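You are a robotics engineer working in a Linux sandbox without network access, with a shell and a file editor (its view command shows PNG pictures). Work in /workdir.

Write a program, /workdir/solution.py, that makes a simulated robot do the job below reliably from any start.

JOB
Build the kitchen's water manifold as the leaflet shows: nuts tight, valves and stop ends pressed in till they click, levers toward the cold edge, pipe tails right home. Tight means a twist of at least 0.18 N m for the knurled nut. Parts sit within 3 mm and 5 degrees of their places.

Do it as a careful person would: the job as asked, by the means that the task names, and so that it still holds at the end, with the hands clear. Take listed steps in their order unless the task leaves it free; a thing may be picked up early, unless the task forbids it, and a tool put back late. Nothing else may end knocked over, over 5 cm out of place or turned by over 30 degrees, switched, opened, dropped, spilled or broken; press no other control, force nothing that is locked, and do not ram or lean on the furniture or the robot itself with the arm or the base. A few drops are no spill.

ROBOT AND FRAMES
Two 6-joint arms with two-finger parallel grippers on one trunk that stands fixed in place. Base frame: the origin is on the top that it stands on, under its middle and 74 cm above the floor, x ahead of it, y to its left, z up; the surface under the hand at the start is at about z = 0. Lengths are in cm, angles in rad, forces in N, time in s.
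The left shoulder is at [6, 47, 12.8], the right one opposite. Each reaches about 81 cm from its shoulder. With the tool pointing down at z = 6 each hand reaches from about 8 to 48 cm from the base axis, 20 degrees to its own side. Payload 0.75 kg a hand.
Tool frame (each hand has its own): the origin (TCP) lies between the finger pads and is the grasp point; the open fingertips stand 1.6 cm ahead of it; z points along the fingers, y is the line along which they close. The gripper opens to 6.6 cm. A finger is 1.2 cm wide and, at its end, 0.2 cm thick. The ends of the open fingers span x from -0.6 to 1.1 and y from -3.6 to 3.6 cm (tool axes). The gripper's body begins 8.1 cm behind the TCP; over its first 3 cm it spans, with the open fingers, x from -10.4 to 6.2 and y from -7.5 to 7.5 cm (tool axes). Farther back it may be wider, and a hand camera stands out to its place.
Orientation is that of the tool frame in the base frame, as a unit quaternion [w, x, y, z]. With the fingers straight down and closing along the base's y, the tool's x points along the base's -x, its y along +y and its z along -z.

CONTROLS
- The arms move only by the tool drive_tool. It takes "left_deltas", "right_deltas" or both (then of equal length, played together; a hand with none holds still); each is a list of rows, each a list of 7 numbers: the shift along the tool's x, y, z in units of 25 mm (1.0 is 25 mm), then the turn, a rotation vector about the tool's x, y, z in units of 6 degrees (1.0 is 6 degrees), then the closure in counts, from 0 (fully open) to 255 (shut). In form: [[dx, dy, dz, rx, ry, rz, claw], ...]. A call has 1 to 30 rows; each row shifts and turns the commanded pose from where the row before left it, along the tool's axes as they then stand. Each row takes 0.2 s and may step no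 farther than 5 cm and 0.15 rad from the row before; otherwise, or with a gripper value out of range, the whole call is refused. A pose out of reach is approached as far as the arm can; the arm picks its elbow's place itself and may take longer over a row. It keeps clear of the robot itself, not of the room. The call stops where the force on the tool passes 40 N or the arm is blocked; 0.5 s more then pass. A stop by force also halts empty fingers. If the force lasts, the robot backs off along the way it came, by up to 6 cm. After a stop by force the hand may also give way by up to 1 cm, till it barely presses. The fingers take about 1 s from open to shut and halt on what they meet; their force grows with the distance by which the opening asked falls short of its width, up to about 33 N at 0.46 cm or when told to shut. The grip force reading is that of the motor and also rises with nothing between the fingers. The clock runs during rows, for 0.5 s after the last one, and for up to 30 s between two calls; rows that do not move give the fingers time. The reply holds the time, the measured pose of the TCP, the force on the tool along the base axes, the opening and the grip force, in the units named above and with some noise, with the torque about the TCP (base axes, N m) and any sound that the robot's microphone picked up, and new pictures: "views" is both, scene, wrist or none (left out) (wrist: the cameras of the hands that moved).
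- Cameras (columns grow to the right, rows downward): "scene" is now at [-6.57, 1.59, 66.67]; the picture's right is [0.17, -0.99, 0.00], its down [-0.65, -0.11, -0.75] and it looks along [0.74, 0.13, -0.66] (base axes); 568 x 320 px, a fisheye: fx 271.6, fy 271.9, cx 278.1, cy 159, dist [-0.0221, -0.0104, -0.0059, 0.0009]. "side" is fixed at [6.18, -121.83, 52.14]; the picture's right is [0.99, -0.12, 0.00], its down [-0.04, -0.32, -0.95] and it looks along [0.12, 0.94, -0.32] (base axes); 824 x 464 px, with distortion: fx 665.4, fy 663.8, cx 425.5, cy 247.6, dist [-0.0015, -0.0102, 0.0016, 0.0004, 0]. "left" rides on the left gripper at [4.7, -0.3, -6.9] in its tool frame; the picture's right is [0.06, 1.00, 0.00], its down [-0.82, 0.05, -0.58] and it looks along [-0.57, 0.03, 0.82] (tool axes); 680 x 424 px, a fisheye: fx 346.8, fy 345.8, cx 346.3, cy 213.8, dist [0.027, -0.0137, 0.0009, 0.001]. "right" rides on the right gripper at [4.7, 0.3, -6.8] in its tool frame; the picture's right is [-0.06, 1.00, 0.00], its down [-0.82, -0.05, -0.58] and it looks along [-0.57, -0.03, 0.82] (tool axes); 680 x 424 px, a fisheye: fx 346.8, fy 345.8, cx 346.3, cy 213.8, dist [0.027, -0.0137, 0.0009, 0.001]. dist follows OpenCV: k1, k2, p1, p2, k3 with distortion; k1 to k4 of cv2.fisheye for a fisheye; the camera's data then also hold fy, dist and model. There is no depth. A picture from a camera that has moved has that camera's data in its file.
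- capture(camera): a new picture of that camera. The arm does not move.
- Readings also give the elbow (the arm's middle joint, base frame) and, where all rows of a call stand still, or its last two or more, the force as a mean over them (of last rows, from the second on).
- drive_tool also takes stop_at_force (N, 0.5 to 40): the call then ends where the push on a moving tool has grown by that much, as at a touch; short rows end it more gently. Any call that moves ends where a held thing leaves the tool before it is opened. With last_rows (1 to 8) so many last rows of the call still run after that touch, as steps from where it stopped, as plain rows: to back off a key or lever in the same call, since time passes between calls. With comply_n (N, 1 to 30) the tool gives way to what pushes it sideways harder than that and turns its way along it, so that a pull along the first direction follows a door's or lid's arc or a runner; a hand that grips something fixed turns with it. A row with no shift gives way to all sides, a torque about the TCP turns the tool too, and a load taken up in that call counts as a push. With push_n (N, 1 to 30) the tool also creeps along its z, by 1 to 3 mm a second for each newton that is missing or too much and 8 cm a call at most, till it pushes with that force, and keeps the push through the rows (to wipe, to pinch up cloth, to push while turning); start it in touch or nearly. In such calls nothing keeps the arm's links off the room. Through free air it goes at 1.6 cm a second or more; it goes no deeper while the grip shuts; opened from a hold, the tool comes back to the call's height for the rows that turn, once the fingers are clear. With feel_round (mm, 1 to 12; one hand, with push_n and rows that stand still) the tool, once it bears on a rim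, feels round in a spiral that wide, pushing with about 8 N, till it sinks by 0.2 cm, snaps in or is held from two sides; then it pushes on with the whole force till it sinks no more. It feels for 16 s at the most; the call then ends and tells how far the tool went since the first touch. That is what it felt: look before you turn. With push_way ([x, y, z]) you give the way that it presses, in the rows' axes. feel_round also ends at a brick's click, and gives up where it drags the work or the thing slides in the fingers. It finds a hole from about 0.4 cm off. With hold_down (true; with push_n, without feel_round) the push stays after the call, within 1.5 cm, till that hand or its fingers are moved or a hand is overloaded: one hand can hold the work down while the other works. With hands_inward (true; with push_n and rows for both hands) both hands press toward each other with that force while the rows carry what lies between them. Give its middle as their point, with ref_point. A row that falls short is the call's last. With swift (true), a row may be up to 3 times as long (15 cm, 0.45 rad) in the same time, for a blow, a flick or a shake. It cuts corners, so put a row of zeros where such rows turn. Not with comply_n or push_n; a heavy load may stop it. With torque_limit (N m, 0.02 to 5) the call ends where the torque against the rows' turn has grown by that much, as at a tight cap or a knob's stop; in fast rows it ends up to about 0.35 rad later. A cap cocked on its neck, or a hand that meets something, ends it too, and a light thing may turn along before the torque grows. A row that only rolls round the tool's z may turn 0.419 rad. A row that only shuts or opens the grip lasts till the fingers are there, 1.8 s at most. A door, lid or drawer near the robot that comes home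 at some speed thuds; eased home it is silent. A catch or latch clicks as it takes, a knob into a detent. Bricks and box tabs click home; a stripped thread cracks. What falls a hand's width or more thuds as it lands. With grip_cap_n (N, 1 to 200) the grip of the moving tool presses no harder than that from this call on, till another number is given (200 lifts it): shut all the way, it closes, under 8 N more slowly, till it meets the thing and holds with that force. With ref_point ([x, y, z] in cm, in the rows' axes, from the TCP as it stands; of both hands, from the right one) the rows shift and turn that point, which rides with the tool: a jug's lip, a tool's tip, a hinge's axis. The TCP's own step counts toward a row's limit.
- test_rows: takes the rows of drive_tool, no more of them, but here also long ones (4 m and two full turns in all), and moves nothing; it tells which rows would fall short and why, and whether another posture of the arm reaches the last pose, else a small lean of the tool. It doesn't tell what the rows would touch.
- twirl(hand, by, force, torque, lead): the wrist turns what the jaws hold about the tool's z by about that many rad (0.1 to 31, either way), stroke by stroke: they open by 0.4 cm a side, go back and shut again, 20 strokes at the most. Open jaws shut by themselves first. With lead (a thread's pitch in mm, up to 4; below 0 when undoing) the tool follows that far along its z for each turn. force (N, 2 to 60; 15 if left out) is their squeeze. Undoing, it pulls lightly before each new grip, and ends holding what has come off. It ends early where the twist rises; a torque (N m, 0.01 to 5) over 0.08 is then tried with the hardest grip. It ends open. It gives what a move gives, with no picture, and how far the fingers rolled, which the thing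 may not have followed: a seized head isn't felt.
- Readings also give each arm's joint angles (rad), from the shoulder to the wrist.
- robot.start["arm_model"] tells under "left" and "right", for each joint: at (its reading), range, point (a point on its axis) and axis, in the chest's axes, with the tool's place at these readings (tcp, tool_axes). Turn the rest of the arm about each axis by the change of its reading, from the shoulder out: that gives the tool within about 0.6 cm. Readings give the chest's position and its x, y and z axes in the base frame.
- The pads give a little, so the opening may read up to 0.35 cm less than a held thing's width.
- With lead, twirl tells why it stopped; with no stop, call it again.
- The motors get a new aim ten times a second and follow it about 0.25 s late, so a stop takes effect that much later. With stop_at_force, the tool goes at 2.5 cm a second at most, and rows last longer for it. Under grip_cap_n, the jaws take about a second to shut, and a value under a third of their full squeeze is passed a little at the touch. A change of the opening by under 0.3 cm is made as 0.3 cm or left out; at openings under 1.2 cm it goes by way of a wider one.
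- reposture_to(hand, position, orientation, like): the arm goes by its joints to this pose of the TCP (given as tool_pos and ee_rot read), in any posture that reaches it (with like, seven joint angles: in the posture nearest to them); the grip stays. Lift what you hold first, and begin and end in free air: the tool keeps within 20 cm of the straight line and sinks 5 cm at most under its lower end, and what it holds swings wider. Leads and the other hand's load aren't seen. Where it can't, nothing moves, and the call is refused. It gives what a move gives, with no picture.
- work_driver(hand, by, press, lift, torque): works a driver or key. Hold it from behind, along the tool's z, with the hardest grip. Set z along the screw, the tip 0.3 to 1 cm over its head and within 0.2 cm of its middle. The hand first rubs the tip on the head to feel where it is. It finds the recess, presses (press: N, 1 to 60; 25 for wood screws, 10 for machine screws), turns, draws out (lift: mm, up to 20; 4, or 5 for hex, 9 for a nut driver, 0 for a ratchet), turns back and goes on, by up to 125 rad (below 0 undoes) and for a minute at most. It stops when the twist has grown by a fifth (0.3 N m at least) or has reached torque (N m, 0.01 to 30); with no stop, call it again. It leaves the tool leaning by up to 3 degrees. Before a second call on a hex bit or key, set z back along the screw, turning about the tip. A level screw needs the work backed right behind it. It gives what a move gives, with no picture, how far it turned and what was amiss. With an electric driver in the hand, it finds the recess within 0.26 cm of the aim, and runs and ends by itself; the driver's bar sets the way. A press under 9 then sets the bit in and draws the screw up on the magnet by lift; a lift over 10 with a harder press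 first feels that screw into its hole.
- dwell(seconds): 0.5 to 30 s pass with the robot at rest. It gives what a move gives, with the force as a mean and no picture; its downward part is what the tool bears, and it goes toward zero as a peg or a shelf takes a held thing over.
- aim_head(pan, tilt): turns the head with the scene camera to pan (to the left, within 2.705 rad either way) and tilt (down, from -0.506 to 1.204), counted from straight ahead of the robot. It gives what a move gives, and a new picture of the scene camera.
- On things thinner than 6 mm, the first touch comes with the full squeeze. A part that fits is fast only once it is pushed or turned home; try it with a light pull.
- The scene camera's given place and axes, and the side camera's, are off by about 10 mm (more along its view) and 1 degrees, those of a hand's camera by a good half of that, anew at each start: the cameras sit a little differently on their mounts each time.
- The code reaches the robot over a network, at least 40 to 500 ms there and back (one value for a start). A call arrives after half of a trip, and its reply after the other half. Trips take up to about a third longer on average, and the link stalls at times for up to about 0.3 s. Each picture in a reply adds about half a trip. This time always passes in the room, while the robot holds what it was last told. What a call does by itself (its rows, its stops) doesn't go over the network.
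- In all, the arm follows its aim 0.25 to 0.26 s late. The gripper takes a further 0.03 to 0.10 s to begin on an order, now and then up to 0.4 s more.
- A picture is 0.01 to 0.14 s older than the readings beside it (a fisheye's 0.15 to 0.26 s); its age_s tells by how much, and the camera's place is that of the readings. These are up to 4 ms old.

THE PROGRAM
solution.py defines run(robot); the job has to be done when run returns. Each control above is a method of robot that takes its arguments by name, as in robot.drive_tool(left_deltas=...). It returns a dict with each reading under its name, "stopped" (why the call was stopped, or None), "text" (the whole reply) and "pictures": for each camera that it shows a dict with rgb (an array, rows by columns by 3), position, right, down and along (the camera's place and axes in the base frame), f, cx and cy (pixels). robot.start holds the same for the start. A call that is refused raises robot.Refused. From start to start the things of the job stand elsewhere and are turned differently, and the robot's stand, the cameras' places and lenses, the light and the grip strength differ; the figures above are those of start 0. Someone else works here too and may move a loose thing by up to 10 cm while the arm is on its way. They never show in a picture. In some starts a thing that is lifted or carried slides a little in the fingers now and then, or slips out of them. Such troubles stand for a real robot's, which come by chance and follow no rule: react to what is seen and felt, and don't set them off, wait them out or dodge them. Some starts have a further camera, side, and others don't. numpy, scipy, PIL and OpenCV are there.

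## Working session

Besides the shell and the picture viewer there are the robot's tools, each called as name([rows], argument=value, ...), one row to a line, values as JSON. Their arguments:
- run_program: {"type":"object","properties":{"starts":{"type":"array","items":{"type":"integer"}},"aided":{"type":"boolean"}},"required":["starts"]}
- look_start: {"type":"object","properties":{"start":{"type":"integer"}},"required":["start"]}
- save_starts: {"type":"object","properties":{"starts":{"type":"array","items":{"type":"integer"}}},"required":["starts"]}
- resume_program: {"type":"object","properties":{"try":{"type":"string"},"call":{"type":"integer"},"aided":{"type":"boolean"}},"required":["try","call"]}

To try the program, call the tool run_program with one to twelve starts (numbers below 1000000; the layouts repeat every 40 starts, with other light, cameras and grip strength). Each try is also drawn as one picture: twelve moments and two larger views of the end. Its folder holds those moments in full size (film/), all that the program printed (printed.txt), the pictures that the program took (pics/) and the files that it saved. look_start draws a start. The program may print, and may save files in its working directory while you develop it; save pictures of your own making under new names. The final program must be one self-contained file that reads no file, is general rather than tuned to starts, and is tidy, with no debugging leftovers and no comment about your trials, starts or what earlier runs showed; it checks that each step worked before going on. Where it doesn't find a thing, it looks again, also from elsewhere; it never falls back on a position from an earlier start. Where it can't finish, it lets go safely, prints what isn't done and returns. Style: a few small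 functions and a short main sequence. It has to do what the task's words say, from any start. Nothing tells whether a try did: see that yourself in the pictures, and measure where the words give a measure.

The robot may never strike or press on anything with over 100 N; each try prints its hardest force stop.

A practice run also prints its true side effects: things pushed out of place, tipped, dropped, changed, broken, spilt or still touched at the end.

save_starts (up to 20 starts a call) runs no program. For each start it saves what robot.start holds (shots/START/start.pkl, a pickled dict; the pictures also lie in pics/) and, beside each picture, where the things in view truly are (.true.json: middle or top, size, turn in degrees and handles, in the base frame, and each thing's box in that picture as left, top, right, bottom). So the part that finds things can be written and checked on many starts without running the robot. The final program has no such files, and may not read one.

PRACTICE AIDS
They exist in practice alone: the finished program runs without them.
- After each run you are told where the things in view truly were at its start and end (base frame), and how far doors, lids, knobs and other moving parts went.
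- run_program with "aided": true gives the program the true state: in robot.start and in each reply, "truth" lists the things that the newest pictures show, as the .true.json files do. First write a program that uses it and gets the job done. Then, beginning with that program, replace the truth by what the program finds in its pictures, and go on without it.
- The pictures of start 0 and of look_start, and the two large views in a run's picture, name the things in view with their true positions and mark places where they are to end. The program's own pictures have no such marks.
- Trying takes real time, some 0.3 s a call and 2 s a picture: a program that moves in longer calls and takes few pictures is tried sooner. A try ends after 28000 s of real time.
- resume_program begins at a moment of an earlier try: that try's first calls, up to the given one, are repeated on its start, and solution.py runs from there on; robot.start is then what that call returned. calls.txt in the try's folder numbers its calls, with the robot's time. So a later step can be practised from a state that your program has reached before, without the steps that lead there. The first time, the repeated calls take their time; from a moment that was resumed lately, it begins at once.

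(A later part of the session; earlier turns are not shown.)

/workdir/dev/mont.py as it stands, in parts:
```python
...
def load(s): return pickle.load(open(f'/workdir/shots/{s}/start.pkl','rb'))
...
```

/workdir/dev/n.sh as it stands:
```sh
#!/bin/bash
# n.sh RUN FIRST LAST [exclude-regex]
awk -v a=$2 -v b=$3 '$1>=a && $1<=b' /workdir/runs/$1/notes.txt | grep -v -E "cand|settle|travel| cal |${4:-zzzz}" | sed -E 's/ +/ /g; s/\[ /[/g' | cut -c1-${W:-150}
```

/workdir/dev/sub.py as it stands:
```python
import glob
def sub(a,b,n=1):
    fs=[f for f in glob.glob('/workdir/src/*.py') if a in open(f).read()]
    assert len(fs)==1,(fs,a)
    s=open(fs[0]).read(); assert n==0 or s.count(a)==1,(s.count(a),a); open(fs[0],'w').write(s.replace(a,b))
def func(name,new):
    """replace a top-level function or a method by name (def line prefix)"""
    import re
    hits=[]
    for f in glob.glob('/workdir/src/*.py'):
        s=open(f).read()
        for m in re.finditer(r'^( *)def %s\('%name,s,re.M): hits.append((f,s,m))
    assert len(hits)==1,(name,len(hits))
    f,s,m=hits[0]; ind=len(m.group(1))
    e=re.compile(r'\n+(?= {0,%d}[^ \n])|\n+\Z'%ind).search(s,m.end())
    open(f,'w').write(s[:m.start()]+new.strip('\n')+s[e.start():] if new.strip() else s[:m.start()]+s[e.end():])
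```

run_program(starts=[128,137,140,154,125,149,127,129,131,132,133,134])

```text
start 128: the program ran to its end; ended at 3412 s after 1517 calls; force stops 5, the hardest at 40 N; side effects: none; picture: runs/030_start128/film.png
truly, at the start (base frame, cm): manifold wall plate middle [27.0, 8.0, 2.7], turned -90.0 degrees; hot manifold middle [27.5, 40.1, 3.4], turned -90.0 degrees; cold manifold middle [20.7, 40.1, 3.4], turned -90.0 degrees; pipe tail middle [26.5, -27.9, 4.3], turned 180.0 degrees; pipe tail middle [26.5, -33.3, 4.3], turned 180.0 degrees; pipe tail middle [32.9, -11.7, 4.3], turned 180.0 degrees; pipe tail middle [32.9, -17.1, 4.3], turned 180.0 degrees; pipe tail middle [32.9, -22.5, 4.3], turned 180.0 degrees; pipe tail middle [32.9, -27.9, 4.3], turned 180.0 degrees; bridge clamp middle [33.2, 44.5, 1.5], turned -75.0 degrees; bridge clamp middle [42.1, 54.9, 0.7], turned 127.0 degrees; red stem valve middle [15.1, -3.0, 1.1], turned -176.0 degrees; red stem valve middle [19.5, -17.1, 4.2], turned -90.0 degrees; red stem valve middle [19.5, -22.5, 4.2], turned -90.0 degrees; stop end middle [20.1, -27.9, 2.7], turned 180.0 degrees; blue stem valve middle [18.8, -38.0, 1.3], turned 90.0 degrees
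truly, at the end (base frame, cm): manifold wall plate middle [27.0, 8.0, 2.7], turned -90.0 degrees; hot manifold middle [31.0, 9.6, 3.5], turned -90.0 degrees; cold manifold middle [23.0, 9.6, 3.5], turned -90.0 degrees; pipe tail middle [26.5, -27.9, 4.3], turned -180.0 degrees; pipe tail middle [26.5, -33.3, 4.3], turned -180.0 degrees; pipe tail middle [32.9, -11.7, 4.3], turned -180.0 degrees; pipe tail middle [32.9, -17.1, 4.3], turned -180.0 degrees; pipe tail middle [32.9, -22.5, 4.3], turned -180.0 degrees; pipe tail middle [32.9, -27.9, 4.3], turned -180.0 degrees; bridge clamp middle [26.9, -2.8, 3.8], turned 0.0 degrees; bridge clamp middle [26.9, 18.7, 3.8], turned 180.0 degrees; red stem valve middle [30.4, 15.1, 7.3], turned -90.0 degrees; red stem valve middle [30.4, 10.3, 7.3], turned -89.0 degrees; red stem valve middle [6.7, -4.3, 1.1], turned -64.0 degrees; stop end middle [20.1, -27.9, 2.7], turned -180.0 degrees; blue stem valve middle [22.4, 5.5, 7.3], turned -90.0 degrees
Trying again: the nut slipped out of the fingers
Trying again: the rack is not where it was
Trying again: the red valve does not go in
Trying again: the red valve is not where it was
Trying again: the red valve is not home
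Trying again: the right arm met something
Trying again: the left arm met something
Trying again: the left arm met something
Trying again: no red valve is to be had
Trying again: no red valve is to be had
Trying again: no red valve is to be had
Trying again: no red valve is to be had
Trying again: no red valve is to be had
Trying again: no red valve is to be had
Trying again: no red valve is to be had
Trying again: no red valve is to be had
Trying again: no red valve is to be had
Not fitted: red valve, stop end, stop end, pipe, pipe, pipe, pipe, pipe, pipe
calls 1508 cpu 563

start 137: the program ran to its end; ended at 2404 s after 1331 calls; force stops 0; side effects: none; picture: runs/030_start137/film.png
truly, at the start (base frame, cm): manifold wall plate middle [31.0, -5.5, 2.7], turned -84.0 degrees; hot manifold middle [32.5, 25.1, 3.4], turned -90.0 degrees; cold manifold middle [25.7, 25.1, 3.4], turned -90.0 degrees; pipe tail middle [31.5, -42.9, 4.3], turned 180.0 degrees; pipe tail middle [31.5, -48.3, 4.3], turned 180.0 degrees; pipe tail middle [37.9, -26.7, 4.3], turned 180.0 degrees; pipe tail middle [37.9, -32.1, 4.3], turned 180.0 degrees; pipe tail middle [37.9, -37.5, 4.3], turned 180.0 degrees; pipe tail middle [37.9, -42.9, 4.3], turned 180.0 degrees; bridge clamp middle [42.2, 27.7, 1.5], turned -20.0 degrees; bridge clamp middle [48.3, 37.1, 1.1], turned -161.0 degrees; red stem valve middle [24.5, -26.7, 4.2], turned -90.0 degrees; red stem valve middle [24.5, -32.1, 4.2], turned -90.0 degrees; red stem valve middle [24.5, -37.5, 4.2], turned -90.0 degrees; stop end middle [25.1, -42.9, 2.7], turned 180.0 degrees; blue stem valve middle [20.6, -52.1, 1.3], turned -10.0 degrees
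truly, at the end (base frame, cm): manifold wall plate middle [30.9, -5.6, 2.7], turned -84.0 degrees; hot manifold middle [34.7, -3.6, 3.5], turned -84.0 degrees; cold manifold middle [26.8, -4.4, 3.6], turned -84.0 degrees; pipe tail middle [27.2, -8.5, 11.8], turned -135.0 degrees; pipe tail middle [34.6, -2.9, 11.8], turned -123.0 degrees; pipe tail middle [34.1, 1.9, 11.8], turned -147.0 degrees; pipe tail middle [35.1, -7.7, 11.8], turned -160.0 degrees; pipe tail middle [26.7, -3.7, 11.8], turned -141.0 degrees; pipe tail middle [26.2, 1.0, 11.8], turned -129.0 degrees; bridge clamp middle [29.7, 5.1, 3.8], turned 6.0 degrees; bridge clamp middle [31.9, -16.4, 3.8], turned 7.0 degrees; red stem valve middle [33.5, 1.8, 7.3], turned -84.0 degrees; red stem valve middle [34.0, -2.9, 7.3], turned -84.0 degrees; red stem valve middle [34.5, -7.7, 7.3], turned -84.0 degrees; stop end middle [27.6, -13.3, 5.8], turned -110.0 degrees; blue stem valve middle [26.6, -8.5, 7.3], turned -85.0 degrees
Trying again: the hot manifold is not home
Trying again: the fingers missed the clamp
Trying again: the nut does not catch the thread
Trying again: the fingers missed the blue valve
The manifold is built.
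calls 1331 cpu 329

start 140: the program ran to its end; ended at 2299 s after 1204 calls; force stops 0; side effects: none; picture: runs/030_start140/film.png
truly, at the start (base frame, cm): manifold wall plate middle [29.9, 2.2, 2.7], turned -11.0 degrees; hot manifold middle [32.5, 35.1, 3.4], turned -90.0 degrees; cold manifold middle [23.7, 41.9, 3.4], turned -107.0 degrees; pipe tail middle [31.5, -32.9, 4.3], turned 180.0 degrees; pipe tail middle [31.5, -38.3, 4.3], turned 180.0 degrees; pipe tail middle [37.9, -16.7, 4.3], turned 180.0 degrees; pipe tail middle [37.9, -22.1, 4.3], turned 180.0 degrees; pipe tail middle [37.9, -27.5, 4.3], turned 180.0 degrees; pipe tail middle [37.9, -32.9, 4.3], turned 180.0 degrees; bridge clamp middle [48.1, 46.7, 1.1], turned 164.0 degrees; bridge clamp middle [48.0, 38.3, 1.1], turned -24.0 degrees; red stem valve middle [24.5, -16.7, 4.2], turned -90.0 degrees; red stem valve middle [24.5, -22.1, 4.2], turned -90.0 degrees; red stem valve middle [24.5, -27.5, 4.2], turned -90.0 degrees; stop end middle [25.1, -32.9, 2.7], turned 180.0 degrees; blue stem valve middle [24.4, -45.0, 1.4], turned 60.0 degrees
truly, at the end (base frame, cm): manifold wall plate middle [29.8, 2.4, 2.7], turned -10.0 degrees; hot manifold middle [29.0, 6.6, 3.5], turned -10.0 degrees; cold manifold middle [27.5, -1.3, 3.6], turned -10.0 degrees; pipe tail middle [22.1, -0.3, 11.8], turned -132.0 degrees; pipe tail middle [26.8, -1.2, 11.8], turned -146.0 degrees; pipe tail middle [32.9, 5.8, 11.8], turned -170.0 degrees; pipe tail middle [31.5, -2.0, 11.8], turned -152.0 degrees; pipe tail middle [23.5, 7.6, 11.8], turned 27.0 degrees; pipe tail middle [28.2, 6.7, 11.8], turned -146.0 degrees; bridge clamp middle [19.3, 4.4, 3.8], turned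 80.0 degrees; bridge clamp middle [40.4, 0.4, 3.8], turned -99.0 degrees; red stem valve middle [32.8, 5.3, 7.3], turned -11.0 degrees; red stem valve middle [28.1, 6.2, 7.3], turned -9.0 degrees; red stem valve middle [23.4, 7.1, 7.3], turned -10.0 degrees; stop end middle [36.2, -2.9, 5.8], turned 166.0 degrees; blue stem valve middle [22.0, -0.8, 7.3], turned -10.0 degrees
Trying again: the stop end has slid in the fingers
Trying again: the stop end does not go in
Trying again: the stop end has slid in the fingers
The manifold is built.
calls 1204 cpu 257

start 154: the program ran to its end; ended at 2130 s after 1143 calls; force stops 1, the hardest at 40 N; side effects: none; picture: runs/030_start154/film.png
truly, at the start (base frame, cm): manifold wall plate middle [31.6, 1.0, 2.7], turned -9.0 degrees; hot manifold middle [32.5, 35.1, 3.4], turned -90.0 degrees; cold manifold middle [28.4, 39.6, 3.3], turned 90.0 degrees; pipe tail middle [31.5, -32.9, 4.3], turned 180.0 degrees; pipe tail middle [31.5, -38.3, 4.3], turned 180.0 degrees; pipe tail middle [37.9, -16.7, 4.3], turned 180.0 degrees; pipe tail middle [37.9, -22.1, 4.3], turned 180.0 degrees; pipe tail middle [37.9, -27.5, 4.3], turned 180.0 degrees; pipe tail middle [37.9, -32.9, 4.3], turned 180.0 degrees; bridge clamp middle [39.8, 49.5, 1.1], turned -55.0 degrees; bridge clamp middle [47.1, 37.4, 1.1], turned 147.0 degrees; red stem valve middle [24.5, -16.7, 4.2], turned -90.0 degrees; red stem valve middle [24.5, -22.1, 4.2], turned -90.0 degrees; red stem valve middle [24.5, -27.5, 4.2], turned -90.0 degrees; stop end middle [25.1, -32.9, 2.7], turned 180.0 degrees; blue stem valve middle [25.4, -49.0, 1.1], turned -28.0 degrees
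truly, at the end (base frame, cm): manifold wall plate middle [31.5, 1.2, 2.7], turned -9.0 degrees; hot manifold middle [30.6, 5.4, 3.5], turned -9.0 degrees; cold manifold middle [29.4, -2.5, 3.5], turned -9.0 degrees; pipe tail middle [29.8, 5.6, 11.8], turned 48.0 degrees; pipe tail middle [23.9, -1.7, 11.8], turned -107.0 degrees; pipe tail middle [28.6, -2.4, 11.8], turned -145.0 degrees; pipe tail middle [33.4, -3.1, 11.8], turned -160.0 degrees; pipe tail middle [34.5, 4.7, 11.8], turned -169.0 degrees; pipe tail middle [25.0, 6.2, 11.8], turned 84.0 degrees; bridge clamp middle [20.8, 2.9, 3.8], turned -99.0 degrees; bridge clamp middle [42.3, -0.4, 3.8], turned 80.0 degrees; red stem valve middle [34.5, 4.2, 7.3], turned -10.0 degrees; red stem valve middle [29.7, 5.0, 7.3], turned -8.0 degrees; red stem valve middle [25.0, 5.7, 7.3], turned -9.0 degrees; stop end middle [38.1, -3.9, 5.8], turned 166.0 degrees; blue stem valve middle [23.8, -2.2, 7.3], turned -8.0 degrees
Trying again: the cold manifold has slid in the fingers
The manifold is built.
calls 1143 cpu 232

start 125: the program ran to its end; ended at 2123 s after 787 calls; force stops 0; side effects: none; picture: runs/030_start125/film.png
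truly, at the start (base frame, cm): manifold wall plate middle [22.9, 4.5, 2.7], turned -19.0 degrees; hot manifold middle [32.2, 34.5, 3.4], turned 91.0 degrees; cold manifold middle [24.8, 40.7, 3.3], turned -82.0 degrees; pipe tail middle [31.5, -32.9, 4.3], turned 180.0 degrees; pipe tail middle [31.5, -38.3, 4.3], turned 180.0 degrees; pipe tail middle [37.9, -16.7, 4.3], turned 180.0 degrees; pipe tail middle [37.9, -22.1, 4.3], turned 180.0 degrees; pipe tail middle [37.9, -27.5, 4.3], turned 180.0 degrees; pipe tail middle [37.9, -32.9, 4.3], turned 180.0 degrees; bridge clamp middle [39.5, 41.1, 1.5], turned -90.0 degrees; bridge clamp middle [44.9, 41.1, 1.5], turned -90.0 degrees; red stem valve middle [24.5, -16.7, 4.2], turned -90.0 degrees; red stem valve middle [24.5, -22.1, 4.2], turned -90.0 degrees; red stem valve middle [24.5, -27.5, 4.2], turned -90.0 degrees; stop end middle [25.1, -32.9, 2.7], turned 180.0 degrees; blue stem valve middle [26.2, -44.2, 1.4], turned 79.0 degrees
truly, at the end (base frame, cm): manifold wall plate middle [22.9, 4.5, 2.7], turned -19.0 degrees; hot manifold middle [22.8, 8.7, 3.6], turned -19.0 degrees; cold manifold middle [20.1, 1.2, 3.6], turned -19.0 degrees; pipe tail middle [31.5, -32.9, 4.3], turned 180.0 degrees; pipe tail middle [31.5, -38.3, 4.3], turned 180.0 degrees; pipe tail middle [37.9, -16.7, 4.3], turned 180.0 degrees; pipe tail middle [37.9, -22.1, 4.3], turned 180.0 degrees; pipe tail middle [37.9, -27.5, 4.3], turned 180.0 degrees; pipe tail middle [37.9, -32.9, 4.3], turned 180.0 degrees; bridge clamp middle [12.9, 8.1, 3.8], turned -109.0 degrees; bridge clamp middle [33.2, 0.8, 3.8], turned -109.0 degrees; red stem valve middle [24.5, -16.7, 4.2], turned -90.0 degrees; red stem valve middle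 [24.5, -22.1, 4.2], turned -90.0 degrees; red stem valve middle [24.5, -27.5, 4.2], turned -90.0 degrees; stop end middle [25.1, -32.9, 2.7], turned 180.0 degrees; blue stem valve middle [26.2, -44.2, 1.4], turned 79.0 degrees
Trying again: the clamp slipped out of the fingers
Trying again: no nut is to be had
Trying again: the nut is not where it was
Trying again: the nut is not where it was
Trying again: the nut is not where it was
Trying again: the nut is not where it was
Trying again: the nut is not where it was
Trying again: the nut is not where it was
Trying again: the nut is not where it was
Trying again: the nut is not where it was
Trying again: the nut has slid in the fingers
Not fitted: nut, red valve, red valve, red valve, blue valve, blue valve, blue valve, stop end, stop end, pipe, pipe, pipe, pipe, pipe, pipe
calls 787 cpu 441

start 149: the program ran to its end; ended at 2260 s after 1240 calls; force stops 0; side effects: none; picture: runs/030_start149/film.png
truly, at the start (base frame, cm): manifold wall plate middle [33.0, -1.8, 2.7], turned -80.0 degrees; hot manifold middle [32.3, 31.8, 3.4], turned -91.0 degrees; cold manifold middle [23.0, 42.4, 3.2], turned -69.0 degrees; pipe tail middle [31.5, -37.9, 4.3], turned 180.0 degrees; pipe tail middle [31.5, -43.3, 4.3], turned 180.0 degrees; pipe tail middle [37.9, -21.7, 4.3], turned 180.0 degrees; pipe tail middle [37.9, -27.1, 4.3], turned 180.0 degrees; pipe tail middle [37.9, -32.5, 4.3], turned 180.0 degrees; pipe tail middle [37.9, -37.9, 4.3], turned 180.0 degrees; bridge clamp middle [38.3, 41.4, 1.1], turned 100.0 degrees; bridge clamp middle [50.1, 41.4, 0.7], turned -82.0 degrees; red stem valve middle [24.5, -21.7, 4.2], turned -90.0 degrees; red stem valve middle [24.5, -27.1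, 4.2], turned -90.0 degrees; red stem valve middle [24.5, -32.5, 4.2], turned -90.0 degrees; stop end middle [25.1, -37.9, 2.7], turned 180.0 degrees; blue stem valve middle [27.5, -51.2, 1.1], turned -67.0 degrees
truly, at the end (base frame, cm): manifold wall plate middle [32.9, -1.8, 2.7], turned -80.0 degrees; hot manifold middle [36.6, 0.4, 3.6], turned -80.0 degrees; cold manifold middle [28.8, -1.0, 3.5], turned -80.0 degrees; pipe tail middle [28.7, -0.2, 11.8], turned -135.0 degrees; pipe tail middle [35.5, 5.7, 11.9], turned 154.0 degrees; pipe tail middle [37.4, -3.5, 11.8], turned 49.0 degrees; pipe tail middle [36.5, 1.1, 11.8], turned -180.0 degrees; pipe tail middle [29.5, -5.0, 11.8], turned -145.0 degrees; pipe tail middle [27.8, 4.5, 11.8], turned -122.0 degrees; bridge clamp middle [31.0, 8.7, 3.8], turned -170.0 degrees; bridge clamp middle [34.9, -12.5, 3.8], turned -170.0 degrees; red stem valve middle [35.1, 5.7, 7.4], turned -80.0 degrees; red stem valve middle [35.9, 1.0, 7.3], turned -78.0 degrees; red stem valve middle [36.8, -3.6, 7.3], turned -80.0 degrees; stop end middle [30.3, -9.7, 5.8], turned -122.0 degrees; blue stem valve middle [29.0, -5.1, 7.3], turned -80.0 degrees
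Trying again: the stop end does not go in
Trying again: the right arm does not reach its place
The manifold is built.
calls 1240 cpu 271

start 127: the program ran to its end; ended at 3177 s after 1509 calls; force stops 1, the hardest at 40 N; side effects: none; picture: runs/030_start127/film.png
truly, at the start (base frame, cm): manifold wall plate middle [29.8, 13.3, 2.7], turned -6.0 degrees; hot manifold middle [32.5, 40.1, 3.4], turned -90.0 degrees; cold manifold middle [25.7, 40.1, 3.4], turned -90.0 degrees; pipe tail middle [31.1, -27.8, 4.3], turned 178.0 degrees; pipe tail middle [30.9, -33.2, 4.3], turned 178.0 degrees; pipe tail middle [38.0, -11.8, 4.3], turned 178.0 degrees; pipe tail middle [37.8, -17.2, 4.3], turned 178.0 degrees; pipe tail middle [37.7, -22.6, 4.3], turned 178.0 degrees; pipe tail middle [37.5, -28.0, 4.3], turned 178.0 degrees; bridge clamp middle [39.5, 46.1, 1.5], turned -90.0 degrees; bridge clamp middle [47.8, 50.3, 1.1], turned 147.0 degrees; red stem valve middle [24.7, -11.4, 4.2], turned -92.0 degrees; red stem valve middle [24.5, -16.8, 4.2], turned -92.0 degrees; red stem valve middle [24.3, -22.2, 4.2], turned -92.0 degrees; stop end middle [24.7, -27.6, 2.7], turned 178.0 degrees; blue stem valve middle [27.4, -38.0, 1.1], turned 84.0 degrees
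truly, at the end (base frame, cm): manifold wall plate middle [29.8, 13.4, 2.7], turned -6.0 degrees; hot manifold middle [28.7, 17.5, 3.5], turned -6.0 degrees; cold manifold middle [27.7, 9.5, 3.5], turned -7.0 degrees; pipe tail middle [27.9, 17.5, 11.8], turned 155.0 degrees; pipe tail middle [22.2, 9.9, 11.8], turned -117.0 degrees; pipe tail middle [32.7, 17.0, 11.8], turned -87.0 degrees; pipe tail middle [31.7, 9.0, 11.8], turned 154.0 degrees; pipe tail middle [23.1, 17.9, 11.8], turned -86.0 degrees; pipe tail middle [26.9, 9.4, 11.8], turned -145.0 degrees; bridge clamp middle [40.6, 12.2, 3.8], turned -96.0 degrees; bridge clamp middle [19.0, 14.6, 3.8], turned 84.0 degrees; red stem valve middle [32.6, 16.5, 7.3], turned -6.0 degrees; red stem valve middle [27.9, 17.0, 7.3], turned -5.0 degrees; red stem valve middle [23.1, 17.5, 7.3], turned -5.0 degrees; stop end middle [36.5, 8.5, 5.8], turned -7.0 degrees; blue stem valve middle [22.1, 9.5, 7.3], turned -5.0 degrees
Trying again: the fingers missed the red valve
Trying again: the left arm met something
Trying again: the red valve slipped out of the fingers
Trying again: the blue valve has slid in the fingers
Trying again: no stop end is to be had
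Trying again: the pipe has slid in the fingers
The manifold is built.
calls 1496 cpu 378

start 129: the program ran to its end; ended at 3208 s after 1417 calls; force stops 0; side effects: none; picture: runs/030_start129/film.png
truly, at the start (base frame, cm): manifold wall plate middle [21.4, 8.5, 2.7], turned 73.0 degrees; hot manifold middle [27.5, 40.1, 3.4], turned -90.0 degrees; cold manifold middle [20.7, 40.1, 3.4], turned -90.0 degrees; pipe tail middle [26.5, -27.9, 4.3], turned 180.0 degrees; pipe tail middle [26.5, -33.3, 4.3], turned 180.0 degrees; pipe tail middle [32.9, -11.7, 4.3], turned 180.0 degrees; pipe tail middle [32.9, -17.1, 4.3], turned 180.0 degrees; pipe tail middle [32.9, -22.5, 4.3], turned 180.0 degrees; pipe tail middle [32.9, -27.9, 4.3], turned 180.0 degrees; bridge clamp middle [34.5, 46.1, 1.5], turned -90.0 degrees; bridge clamp middle [42.2, 53.5, 1.1], turned -104.0 degrees; red stem valve middle [19.5, -11.7, 4.2], turned -90.0 degrees; red stem valve middle [19.5, -17.1, 4.2], turned -90.0 degrees; red stem valve middle [19.5, -22.5, 4.2], turned -90.0 degrees; stop end middle [20.1, -27.9, 2.7], turned 180.0 degrees; blue stem valve middle [21.9, -42.8, 1.1], turned -120.0 degrees
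truly, at the end (base frame, cm): manifold wall plate middle [21.3, 8.6, 2.7], turned 73.0 degrees; hot manifold middle [17.0, 8.3, 3.5], turned 72.0 degrees; cold manifold middle [24.6, 5.9, 3.5], turned 72.0 degrees; pipe tail middle [24.4, 5.2, 11.8], turned -163.0 degrees; pipe tail middle [22.9, 0.6, 11.8], turned -121.0 degrees; pipe tail middle [18.2, 12.1, 11.8], turned -150.0 degrees; pipe tail middle [16.7, 7.6, 11.8], turned -127.0 degrees; pipe tail middle [15.3, 3.0, 11.8], turned -142.0 degrees; pipe tail middle [25.8, 9.7, 11.8], turned -161.0 degrees; bridge clamp middle [24.5, 18.9, 3.8], turned -17.0 degrees; bridge clamp middle [18.1, -1.7, 4.7], turned 162.0 degrees; red stem valve middle [15.8, 2.8, 7.3], turned 71.0 degrees; red stem valve middle [18.7, 12.0, 7.3], turned 72.0 degrees; red stem valve middle [17.3, 7.4, 7.3], turned 73.0 degrees; stop end middle [27.3, 14.3, 5.8], turned -28.0 degrees; blue stem valve middle [23.5, 0.4, 7.3], turned 72.0 degrees
Trying again: no clamp is to be had
Trying again: no clamp is to be had
Trying again: no clamp is to be had
Trying again: no clamp is to be had
Trying again: no clamp is to be had
Trying again: no clamp is to be had
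The manifold is built.
calls 1417 cpu 440

start 131: the program ran to its end; ended at 2616 s after 1499 calls; force stops 1, the hardest at 40 N; side effects: none; picture: runs/030_start131/film.png
truly, at the start (base frame, cm): manifold wall plate middle [35.3, 3.6, 2.7], turned -77.0 degrees; hot manifold middle [32.5, 35.1, 3.4], turned -90.0 degrees; cold manifold middle [25.7, 35.1, 3.4], turned -90.0 degrees; pipe tail middle [31.5, -32.9, 4.3], turned 180.0 degrees; pipe tail middle [31.5, -38.3, 4.3], turned 180.0 degrees; pipe tail middle [37.9, -16.7, 4.3], turned 180.0 degrees; pipe tail middle [37.9, -22.1, 4.3], turned 180.0 degrees; pipe tail middle [37.9, -27.5, 4.3], turned 180.0 degrees; pipe tail middle [37.9, -32.9, 4.3], turned 180.0 degrees; bridge clamp middle [39.5, 41.1, 1.5], turned -90.0 degrees; bridge clamp middle [48.3, 38.8, 1.1], turned -179.0 degrees; red stem valve middle [24.5, -16.7, 4.2], turned -90.0 degrees; red stem valve middle [24.5, -22.1, 4.2], turned -90.0 degrees; red stem valve middle [24.5, -27.5, 4.2], turned -90.0 degrees; stop end middle [25.1, -32.9, 2.7], turned 180.0 degrees; blue stem valve middle [23.4, -45.3, 1.1], turned 60.0 degrees
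truly, at the end (base frame, cm): manifold wall plate middle [35.3, 3.4, 2.7], turned -78.0 degrees; hot manifold middle [38.7, 5.9, 3.5], turned -78.0 degrees; cold manifold middle [31.0, 4.2, 3.6], turned -78.0 degrees; pipe tail middle [31.9, 0.3, 11.8], turned -123.0 degrees; pipe tail middle [30.8, 4.9, 11.8], turned -174.0 degrees; pipe tail middle [38.4, 6.5, 11.9], turned 160.0 degrees; pipe tail middle [29.8, 9.6, 11.8], turned -168.0 degrees; pipe tail middle [37.5, 11.3, 11.8], turned 159.0 degrees; pipe tail middle [39.6, 1.9, 11.8], turned -156.0 degrees; bridge clamp middle [32.9, 14.0, 3.8], turned 12.0 degrees; bridge clamp middle [37.5, -7.2, 3.8], turned 13.0 degrees; red stem valve middle [39.1, 1.9, 7.3], turned -78.0 degrees; red stem valve middle [37.0, 11.2, 7.3], turned -77.0 degrees; red stem valve middle [38.0, 6.5, 7.3], turned -76.0 degrees; stop end middle [32.9, -4.4, 5.8], turned -137.0 degrees; blue stem valve middle [31.3, 0.2, 7.3], turned -77.0 degrees
Trying again: the clamp slipped out of the fingers
Trying again: the blue valve has slid in the fingers
Trying again: the stop end does not go in
The manifold is built.
calls 1497 cpu 309

start 132: the program ran to its end; ended at 1998 s after 1102 calls; force stops 0; side effects: none; picture: runs/030_start132/film.png
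truly, at the start (base frame, cm): manifold wall plate middle [26.1, 7.4, 2.7], turned 12.0 degrees; hot manifold middle [27.5, 40.1, 3.4], turned -90.0 degrees; cold manifold middle [20.7, 40.1, 3.4], turned -90.0 degrees; pipe tail middle [26.5, -27.9, 4.3], turned 180.0 degrees; pipe tail middle [26.5, -33.3, 4.3], turned 180.0 degrees; pipe tail middle [32.9, -11.7, 4.3], turned 180.0 degrees; pipe tail middle [32.9, -17.1, 4.3], turned 180.0 degrees; pipe tail middle [32.9, -22.5, 4.3], turned 180.0 degrees; pipe tail middle [32.9, -27.9, 4.3], turned 180.0 degrees; bridge clamp middle [34.5, 46.1, 1.5], turned -90.0 degrees; bridge clamp middle [42.8, 42.8, 1.1], turned -40.0 degrees; red stem valve middle [19.5, -11.7, 4.2], turned -90.0 degrees; red stem valve middle [19.5, -17.1, 4.2], turned -90.0 degrees; red stem valve middle [19.5, -22.5, 4.2], turned -90.0 degrees; stop end middle [20.1, -27.9, 2.7], turned 180.0 degrees; blue stem valve middle [22.7, -38.6, 1.1], turned 80.0 degrees
truly, at the end (base frame, cm): manifold wall plate middle [26.1, 7.4, 2.7], turned 12.0 degrees; hot manifold middle [23.7, 10.9, 3.6], turned 12.0 degrees; cold manifold middle [25.4, 3.2, 3.5], turned 12.0 degrees; pipe tail middle [29.3, 4.0, 11.8], turned -165.0 degrees; pipe tail middle [20.0, 2.0, 11.8], turned -127.0 degrees; pipe tail middle [27.7, 11.8, 11.8], turned 175.0 degrees; pipe tail middle [22.9, 10.5, 11.8], turned -145.0 degrees; pipe tail middle [18.3, 9.7, 11.8], turned -164.0 degrees; pipe tail middle [24.7, 3.0, 11.8], turned -23.0 degrees; bridge clamp middle [36.8, 9.7, 3.8], turned -78.0 degrees; bridge clamp middle [15.5, 5.1, 3.8], turned -79.0 degrees; red stem valve middle [27.8, 11.3, 7.3], turned 12.0 degrees; red stem valve middle [23.1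, 10.2, 7.3], turned 12.0 degrees; red stem valve middle [18.4, 9.2, 7.3], turned 11.0 degrees; stop end middle [32.4, 12.8, 5.8], turned -78.0 degrees; blue stem valve middle [20.1, 1.5, 7.3], turned 13.0 degrees
Trying again: the cold manifold has slid in the fingers
Trying again: the blue valve has slid in the fingers
The manifold is built.
calls 1097 cpu 242

start 133: the program ran to its end; ended at 2600 s after 1530 calls; force stops 2, the hardest at 40 N; side effects: none; picture: runs/030_start133/film.png
truly, at the start (base frame, cm): manifold wall plate middle [30.4, 8.7, 2.7], turned -101.0 degrees; hot manifold middle [27.5, 40.2, 3.4], turned -90.0 degrees; cold manifold middle [18.1, 39.5, 3.4], turned -95.0 degrees; pipe tail middle [26.5, -27.9, 4.3], turned -180.0 degrees; pipe tail middle [26.5, -33.3, 4.3], turned -180.0 degrees; pipe tail middle [32.9, -11.7, 4.3], turned -180.0 degrees; pipe tail middle [32.9, -17.1, 4.3], turned -180.0 degrees; pipe tail middle [32.9, -22.5, 4.3], turned -180.0 degrees; pipe tail middle [32.9, -27.9, 4.3], turned -180.0 degrees; bridge clamp middle [34.7, 38.6, 1.5], turned -104.0 degrees; bridge clamp middle [41.1, 52.8, 1.1], turned -123.0 degrees; red stem valve middle [19.5, -11.7, 4.2], turned -90.0 degrees; red stem valve middle [19.5, -17.1, 4.2], turned -90.0 degrees; red stem valve middle [19.5, -22.5, 4.2], turned -90.0 degrees; stop end middle [20.1, -27.9, 2.7], turned -180.0 degrees; blue stem valve middle [22.7, -41.1, 1.1], turned 86.0 degrees
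truly, at the end (base frame, cm): manifold wall plate middle [30.4, 8.6, 2.7], turned -101.0 degrees; hot manifold middle [34.6, 9.5, 3.5], turned -101.0 degrees; cold manifold middle [26.8, 10.9, 3.5], turned -101.0 degrees; pipe tail middle [33.8, 5.4, 11.8], turned -179.0 degrees; pipe tail middle [27.8, 16.4, 11.8], turned -137.0 degrees; pipe tail middle [35.6, 14.9, 11.8], turned 101.0 degrees; pipe tail middle [34.7, 10.1, 11.8], turned 145.0 degrees; pipe tail middle [26.9, 11.4, 11.8], turned 146.0 degrees; pipe tail middle [26.0, 6.9, 11.8], turned 148.0 degrees; bridge clamp middle [32.3, 19.2, 3.8], turned -10.0 degrees; bridge clamp middle [28.4, -2.1, 3.8], turned 169.0 degrees; red stem valve middle [35.1, 15.0, 7.3], turned -101.0 degrees; red stem valve middle [34.2, 10.3, 7.3], turned -102.0 degrees; red stem valve middle [33.3, 5.5, 7.3], turned -100.0 degrees; stop end middle [25.2, 2.2, 5.8], turned -160.0 degrees; blue stem valve middle [25.5, 7.0, 7.3], turned -99.0 degrees
Trying again: the red valve has slid in the fingers
Trying again: the left arm met something
Trying again: the blue valve has slid in the fingers
Trying again: the pipe does not go in
Trying again: the pipe does not go in
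Trying again: the pipe is not home
The manifold is built.
calls 1527 cpu 300

start 134: the program ran to its end; ended at 2398 s after 1218 calls; force stops 1, the hardest at 40 N; side effects: none; picture: runs/030_start134/film.png
truly, at the start (base frame, cm): manifold wall plate middle [25.9, 8.3, 2.7], turned 15.0 degrees; hot manifold middle [27.5, 40.1, 3.4], turned -90.0 degrees; cold manifold middle [20.7, 40.1, 3.4], turned -90.0 degrees; pipe tail middle [26.5, -27.9, 4.3], turned 180.0 degrees; pipe tail middle [26.5, -33.3, 4.3], turned 180.0 degrees; pipe tail middle [32.9, -11.7, 4.3], turned 180.0 degrees; pipe tail middle [32.9, -17.1, 4.3], turned 180.0 degrees; pipe tail middle [32.9, -22.5, 4.3], turned 180.0 degrees; pipe tail middle [32.9, -27.9, 4.3], turned 180.0 degrees; bridge clamp middle [34.5, 46.1, 1.5], turned -90.0 degrees; bridge clamp middle [43.3, 49.8, 1.1], turned -124.0 degrees; red stem valve middle [19.5, -11.7, 4.2], turned -90.0 degrees; red stem valve middle [19.5, -17.1, 4.2], turned -90.0 degrees; red stem valve middle [19.5, -22.5, 4.2], turned -90.0 degrees; stop end middle [20.1, -27.9, 2.7], turned 180.0 degrees; blue stem valve middle [22.7, -43.3, 1.1], turned -178.0 degrees
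truly, at the end (base frame, cm): manifold wall plate middle [25.8, 8.4, 2.7], turned 16.0 degrees; hot manifold middle [23.2, 11.8, 3.6], turned 16.0 degrees; cold manifold middle [25.4, 4.1, 3.6], turned 16.0 degrees; pipe tail middle [20.0, 2.5, 11.8], turned -153.0 degrees; pipe tail middle [29.2, 5.1, 11.8], turned 91.0 degrees; pipe tail middle [27.0, 13.0, 11.8], turned -171.0 degrees; pipe tail middle [22.4, 11.4, 11.8], turned 176.0 degrees; pipe tail middle [24.7, 3.9, 11.8], turned -8.0 degrees; pipe tail middle [17.8, 10.1, 11.8], turned -127.0 degrees; bridge clamp middle [36.3, 11.5, 3.8], turned -74.0 degrees; bridge clamp middle [15.4, 5.5, 3.8], turned 106.0 degrees; red stem valve middle [27.2, 12.4, 7.3], turned 16.0 degrees; red stem valve middle [18.0, 9.7, 7.3], turned 16.0 degrees; red stem valve middle [22.6, 11.0, 7.3], turned 16.0 degrees; stop end middle [31.7, 14.2, 5.8], turned -179.0 degrees; blue stem valve middle [24.8, 3.4, 7.3], turned 17.0 degrees
Trying again: the blue valve has slid in the fingers
Trying again: no blue valve is to be had
The manifold is built.
calls 1212 cpu 257
```

```bash
cd /workdir
grep -c REFUSED runs/030_start*/notes.txt | tr '\n' ' '; echo; grep -E "RESULT clamp|MISHAP|plan clamp|SURVEY|spot clamp|cand clamp" runs/030_start129/notes.txt | sed -E 's/ +/ /g' | cut -c1-130 | head -50
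```

```text
runs/030_start125/notes.txt:0 runs/030_start127/notes.txt:13 runs/030_start128/notes.txt:9 runs/030_start129/notes.txt:0 runs/030_start131/notes.txt:2 runs/030_start132/notes.txt:5 runs/030_start133/notes.txt:3 runs/030_start134/notes.txt:6 runs/030_start137/notes.txt:0 runs/030_start140/notes.txt:0 runs/030_start149/notes.txt:0 runs/030_start154/notes.txt:0 
58 cand clamp 0.97 219 [34.97 45.97 1.65] 1.0
58 cand clamp 0.75 244 [34.89 45.92 2.51] -1.0
58 cand clamp 0.74 204 [34.96 46.97 1.66] 1.0
58 cand clamp 0.67 231 [34.96 46.63 2.23] -1.0
58 cand clamp 0.65 220 [34.97 44.03 1.63] 1.0
58 cand clamp 0.64 192 [34.94 49.47 1.74] 1.0
58 cand clamp 0.55 222 [34.94 49.48 2.37] -1.0
58 cand clamp 0.53 219 [34.97 41.92 1.62] 1.0
58 cand clamp 0.53 248 [34.9 43.11 2.47] -1.0
58 SURVEY missing {'clamp': 1}
138 plan clamp 0.16 left lean 0.16 [25.01 18.71 3.12] False
142 spot clamp 0.96 112 [0.09 0.35 0.02 0.03 0.03 0.04]
172 RESULT clamp 10.8 0 0.79 57 [-0.01 0.43 0.53 0.08 0.12 0.16]
172 MISHAP no clamp is to be had
209 cand clamp 0.82 73 [16.85 11.58 0.79] 1.0
209 cand clamp 0.82 71 [17.43 13.47 0.76] 1.0
209 cand clamp 0.76 69 [16.37 10.02 0.76] 1.0
209 cand clamp 0.75 55 [15.67 7.81 0.73] 1.0
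209 SURVEY missing {}
209 MISHAP no clamp is to be had
246 cand clamp 0.82 86 [16.12 9.28 0.8 ] 1.0
246 cand clamp 0.81 86 [17.08 12.4 0.81] 1.0
246 cand clamp 0.78 85 [16.56 10.71 0.71] 1.0
246 SURVEY missing {}
246 MISHAP no clamp is to be had
280 cand clamp 0.77 60 [16.32 9.68 0.72] 1.0
280 cand clamp 0.75 67 [16.82 11.34 0.81] 1.0
280 cand clamp 0.75 67 [17.22 12.64 0.79] 1.0
280 cand clamp 0.66 218 [42.56 52.83 1.97] -0.99
280 SURVEY missing {}
280 MISHAP no clamp is to be had
316 cand clamp 0.84 69 [23.19 21.36 0.9 ] 1.0
316 cand clamp 0.57 71 [23.65 21.12 1.05] -1.0
316 cand clamp 0.56 80 [20.95 21.86 0.79] 1.0
316 SURVEY missing {}
316 MISHAP no clamp is to be had
350 cand clamp 0.83 78 [17.13 12.55 0.71] 1.0
350 cand clamp 0.81 76 [16.07 9.1 0.78] 1.0
350 cand clamp 0.79 76 [16.6 10.8 0.74] 1.0
350 cand clamp 0.66 201 [42.77 53.47 1.96] -0.99
350 cand clamp 0.62 203 [42.56 52.73 2.02] -0.99
350 SURVEY missing {}
350 MISHAP no clamp is to be had
384 cand clamp 0.75 219 [42.65 53.44 2.1 ] -0.99
384 SURVEY missing {}
384 plan clamp 5.52 left lean 75.89 [22. 0. 22.] True
387 spot clamp 0.82 138 [ 2.26 0.22 -0.41 0.06 -0.05 0.18]
394 plan clamp 4.12 left lean 120.16 [22. 0. 22.] True
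398 plan clamp 3.95 left lean 96.28 [22. 0. 22.] True
425 plan clamp 1.34 right lean 8.2 [18.67 -1.96 2.96] False
```

```bash
cd /workdir; grep -h REFUSED runs/030_start*/notes.txt | sed -E 's/^[0-9]+ +//' | cut -c1-200 | sed -E 's/[0-9.]+/N/g' | sort | uniq -c; W=130 dev/n.sh 030_start129 384 500 "lever|locate|mouth|flank" | head -40; cat dev/t14.py; cat dev/t21.py
```

```text
     38 REFUSED it found no way there; nothing moved
384 SURVEY missing {}
384 checkpoint 3 t=1110 cpu=242
384 plan clamp 5.52 left lean 75.89 [22. 0. 22.] True
387 spot clamp 0.82 138 [2.26 0.22 -0.41 0.06 -0.05 0.18]
391 gripped 1.94 [0.06 -0.13 -0.01 -0.03 -0.05 -0.09] [0.06 -0.14 -0.01 -0.01 -0.04 -0.03]
394 held 0.32 192 [0.05 -11.93 1.97 0.29 0.02 0.51]
394 plan clamp 4.12 left lean 120.16 [22. 0. 22.] True
398 held 0.63 188 [-0.01 5.52 -2.71 -0.27 -0.01 -0.55]
398 plan clamp 3.95 left lean 96.28 [22. 0. 22.] True
401 held 0.32 196 [0.19 -2.01 1. 0.04 -0.15 -0.05]
406 offered 0.62 131 [-0. -1.3 -1.04 -0.11 0.27 0.46]
419 gripped 1.98 [-0.14 0.24 0.33 0.04 0.12 0.07] [-0.09 0.07 0.35 -0.01 0.13 0.16]
425 plan clamp 1.34 right lean 8.2 [18.67 -1.96 2.96] False
428 held 0.7 140 [-0.16 -0.14 -0.24 -0.06 -0.07 0.27]
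430 held 0.86 117 [-0.15 -2.25 0.04 -0.02 0.01 0.19]
438 lower 0.0 [0.38 -0.09 -0.33 0.08 0.03 1.81] [1.1 3.6 3.9] 
439 lower 0.0 [0.5 -0.08 -0.2 0.07 0.04 1.57] [0.9 3.4 3.8] 
440 lower 0.0 [0.5 -0.08 -0.2 0.1 0.07 1.29] [0.7 3.5 4.7] 
441 lower 0.0 [0.38 -0.08 -0.19 0.07 0.02 1.02] [1.3 2.8 3.9] 
442 lower 0.0 [0.5 -0.09 -0.18 0.08 0.01 0.8 ] [0.7 2.9 3.7] 
443 lower 0.0 [0.5 -0.09 -0.17 0.1 0.03 0.57] [0.6 2. 3.3] 
444 lower 0.0 [0.5 -0.08 -0.17 0.09 -0.01 0.35] [1.3 2.3 4.1] 
445 lower 0.0 [0.51 -0.07 -0.16 0.11 0.02 0.12] [0.6 1.9 4.3] 
446 lower 0.0 [0.62 -0.06 -0.05 0.11 0. 0.02] [1. 2.9 5.6] 
447 lower 0.0 [0.62 -0.05 -0.05 0.08 0.02 -0.06] [1. 0.9 6. ] 
448 lower 0.0 [0.72 -0.02 -0.19 0.09 0.02 -0.1 ] [1.8 0.9 12.8] 
452 RESULT clamp -10.8 0 0.78 58 [-0. 0.07 -0.18 -0.02 -0. -0.02]
452 checkpoint 4 t=1305 cpu=269
452 plan nut 0.02 left lean 0.41 [24.99 18.74 4.48] False
457 spot nut 0.91 50 [0.09 -0.13 1.73 0.02 -0.07 0. ]
461 gripped 2.39 [-0.2 -0. -0.11 -0.04 -0.06 -0.07] [-0.17 0.11 -0.23 -0.02 -0.07 0.02]
465 held 0.55 68 [-0. -0.71 -0.09 -0.12 -0.04 -0.01]
467 held 0.61 69 [-0.03 -2.1 0.03 0.06 -0.03 -0.1 ]
469 lower 0.0 [0.02 0.27 -0.09 -0.1 -0.01 1.26] [1.5 -2.1 5.6] 
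470 lower 0.0 [0.05 -0.07 -0.06 -0.06 -0. 0.77] [0.4 -1.8 4.8] 
471 lower 0.0 [0.2 0.31 -0.03 -0.07 0.03 0.67] [-1.3 -0.9 21.7] 
472 lower 8.0 [0.2 0.31 -0.03 -0.07 0.03 0.68] [-5. 6.6 8.3] 
477 pull -0.01 [2.3 -6.9 -8.5]
478 pull -0.01 [2.9 -6.4 -9.4]
487 stroke [-0.09 -0.03 -0.15] 0.09 2.32 False 5.6
from t10 import *
import lib; lib.note=lambda *a:(print(*a) if 'SURV' in a[0] else None)
for run in '020_start0','020_start6':
    V,cal,log=runviews(run,0); V=[v for v in V if v.call<=60][-12:]; B=bench(run,60,V); B.rack=None; B.failures=1; t0=time.time(); B.recognise(V)
    print(time.time()-t0,[(t.name[:4],middle(t).round(1).tolist(),round(t.support,2)) for t in B.loose if 'blue' in t.name or t.support<.7])
from t10 import *
# t21.py RUN ck x y z n first last : crops round a point from the best views
run,ck=sys.argv[1],int(sys.argv[2]); p=np.array(list(map(float,sys.argv[3:6]))); n=int(sys.argv[6]); a,b=int(sys.argv[7]),int(sys.argv[8])
V,cal,log=runviews(run,0); V=[v for v in V if a<=v.call<=b]
ims=[]
for v in best_views(V,p,n):
    c=v.pixels(p); s=v.picture['f']/norm(p-v.pose[:3,3]); w=int(float(sys.argv[9])*s) if len(sys.argv)>9 else int(16*s)
    im=cv2.getRectSubPix(v.rgb[:,:,::-1].astype(np.uint8),(w,w),(float(c[0]),float(c[1]))); im=cv2.resize(im,(400,400),interpolation=cv2.INTER_CUBIC)
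    cv2.putText(im,str(v.call),(5,20),0,.6,(0,255,0),2); ims.append(im)
save(ims,min(n,3))
```

```bash
cd /workdir/dev; python3 t21.py 030_start129 58 42.2 53.5 1.5 3 30 58 18; python3 - <<'E'
import json,glob
for s in range(40):
    T={}
    for f in glob.glob(f'/workdir/shots/{s}/pics/*.true.json'):
        d=json.load(open(f))
        for t in (d['things'] if isinstance(d,dict) else d):
            if t['name']=='bridge clamp': T[tuple(t['centre'])]=(t['centre'][2],round(t['tilt']))
    print(s,*T.values(),end='; ')
E
```

```text
0 (1.1, 4) (1.1, 4); 1 (1.1, 4) (1.1, 4); 2 (1.1, 4) (1.5, 0); 3 (1.5, 0) (1.5, 0); 4 (1.5, 0) (1.1, 4); 5 (1.5, 0) (1.5, 0); 6 (1.5, 0) (0.7, 0); 7 (1.5, 0) (1.1, 4); 8 (1.5, 0) (0.7, 0); 9 (1.5, 0) (1.1, 4); 10 (1.1, 4) (1.5, 0); 11 (1.5, 0) (1.1, 4); 12 (1.5, 0) (1.1, 4); 13 (1.5, 0) (1.1, 4); 14 (1.5, 0) (1.1, 4); 15 (1.5, 0) (1.1, 4); 16 (1.5, 0) (1.5, 0); 17 (1.5, 0) (1.1, 4); 18 (1.5, 0) (1.1, 4); 19 (1.1, 4) (1.5, 0); 20 (1.1, 4) (1.1, 4); 21 (1.5, 0) (0.7, 0); 22 (1.5, 0) (1.5, 0); 23 (1.1, 4) (1.5, 0); 24 (1.5, 0) (1.1, 4); 25 (1.1, 4) (1.5, 0); 26 (1.5, 0) (1.5, 0); 27 (1.1, 4) (1.1, 4); 28 (1.1, 4) (1.5, 0); 29 (1.1, 4) (0.7, 180); 30 (1.5, 0) (1.5, 0); 31 (1.5, 0) (1.1, 4); 32 (1.1, 4) (1.1, 4); 33 (1.1, 4) (1.5, 0); 34 (1.1, 4) (1.1, 4); 35 (1.5, 0) (1.5, 0); 36 (1.5, 0) (1.1, 4); 37 (1.1, 4) (0.7, 0); 38 (1.5, 0) (1.1, 4); 39 (1.5, 0) (1.1, 4); 
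```

View /workdir/out/a.png

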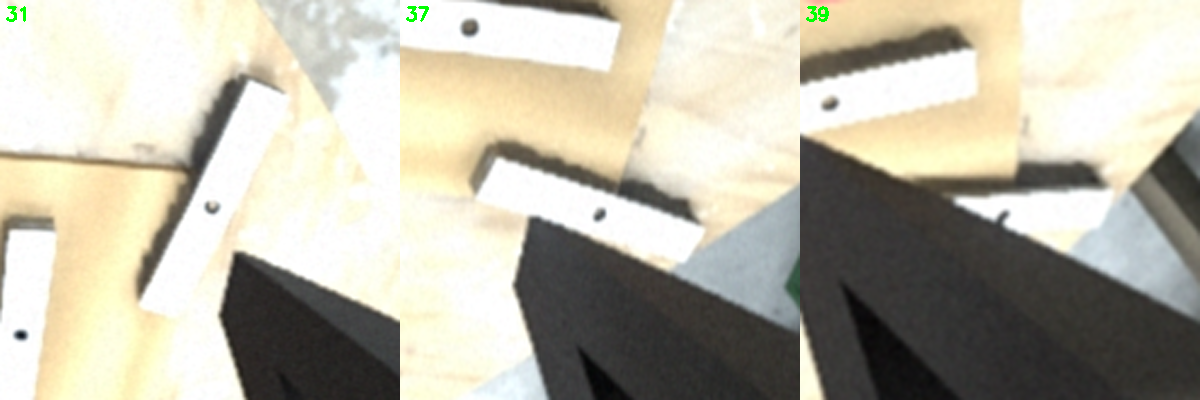

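```bash
cd /workdir; grep -E "RESULT (nut|clamp)|MISHAP|plan (nut|clamp)|SURVEY|spot nut|cand nut|STOP" runs/030_start125/notes.txt | sed -E 's/ +/ /g' | cut -c1-110 | head -60
```

```text
58 cand nut 1.04 76 [41.37 29.64 1.7 ] 1.0
58 cand nut 1.01 64 [42.47 20.84 1.66] 1.0
58 cand nut 0.77 79 [41.39 29.62 2.17] -1.0
58 SURVEY missing {}
158 plan clamp 0.07 left lean 0.5 [13.25 7.97 3.19] False
188 RESULT clamp -10.8 0 0.88 63 [ 0.01 0.23 0.06 0.11 -0.01 -0.07]
188 plan clamp 0.07 left lean 0.38 [33.69 0.93 3.09] False
199 STOP stopped in row 10 (left hand): the held thing left the tool; the comma [38.77 18.46 8.61]
199 MISHAP the clamp slipped out of the fingers
237 cand nut 0.65 61 [42.91 19.63 1.16] 1.0
237 SURVEY missing {'nut': 2, 'pipe': 1}
237 plan clamp 0.26 left lean 7.68 [33.69 0.93 3.09] False
271 RESULT clamp 10.8 0 0.9 55 [-0.13 0.17 0.39 -0.05 -0. -0.07]
271 MISHAP no nut is to be had
308 cand nut 1.04 75 [41.65 29.29 1.72] 1.0
308 cand nut 0.74 80 [41.66 29.29 2.23] -1.0
308 cand nut 0.55 61 [43.02 19.55 1.46] -1.0
308 SURVEY missing {'pipe': 1}
308 plan nut 0.01 left lean 0.32 [13.23 7.95 4.53] False
311 spot nut 0.84 50 [ 0.23 0.08 1.17 0.02 -0.04 0.01]
406 STOP stopped in row 9 (left hand): the torque grew by the amount asked; the [13.39 7.97 6.82]
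414 STOP stopped in row 3 (left hand): the torque grew by the amount asked; the [13.17 7.75 6.96]
434 RESULT nut -10.8 0 0.61 46 [ 0.18 -0.08 0.01 -0.09 -0.08 0.22]
434 plan nut 2.98 left lean 97.65 [22. 0. 22.] True
437 spot nut 0.42 50 [ 0.66 0.29 0.75 0.53 -0.09 0.01]
437 MISHAP the nut is not where it was
474 cand nut 0.63 65 [42.93 19.63 1.16] 1.0
474 SURVEY missing {}
474 plan nut 0.02 left lean 0.38 [33.68 0.93 4.46] False
477 spot nut 0.39 49 [ 0.1 -0.39 5.85 0.36 -0.11 -0.02]
477 MISHAP the nut is not where it was
517 cand nut 0.87 61 [43.72 19.08 0.97] 1.0
517 cand nut 0.65 61 [43.74 19. 1.41] -1.0
517 SURVEY missing {}
517 plan nut 0.15 left lean 0.38 [33.68 0.93 4.46] False
521 spot nut 0.35 50 [ 0.35 0.34 3.28 0.04 -0.09 -0.01]
521 MISHAP the nut is not where it was
560 cand nut 0.64 60 [43.37 19.58 1.39] 1.0
560 cand nut 0.51 62 [43.48 19.58 1.7 ] -1.0
560 SURVEY missing {'blue valve': 1}
560 plan nut 0.13 left lean 0.38 [33.68 0.93 4.46] False
563 spot nut 0.31 49 [-0.01 -0.13 0.72 -0.09 -0.09 0.01]
563 MISHAP the nut is not where it was
600 cand nut 0.7 63 [42.93 19.62 1.12] 1.0
600 cand nut 0.68 61 [43.69 19.07 1. ] 1.0
600 cand nut 0.59 65 [43.01 19.59 1.39] -1.0
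600 SURVEY missing {'blue valve': 1}
600 plan nut 0.18 left lean 0.38 [33.68 0.93 4.46] False
603 spot nut 0.42 50 [-0.48 0.05 3.5 0.04 -0.13 0. ]
603 MISHAP the nut is not where it was
640 cand nut 0.73 54 [43.67 19.11 1.01] 1.0
640 cand nut 0.62 56 [43.75 19.06 1.44] -1.0
640 SURVEY missing {}
640 plan nut 0.22 left lean 1.63 [33.68 0.93 4.46] False
643 spot nut 0.36 50 [-0.39 -0.3 0.28 -0.13 0.39 -0.01]
643 MISHAP the nut is not where it was
680 cand nut 0.78 48 [43.67 19.11 1.02] 1.0
680 cand nut 0.62 47 [43.75 19.06 1.33] -1.0
680 SURVEY missing {}
680 plan nut 0.07 left lean 0.38 [33.68 0.93 4.46] False
```

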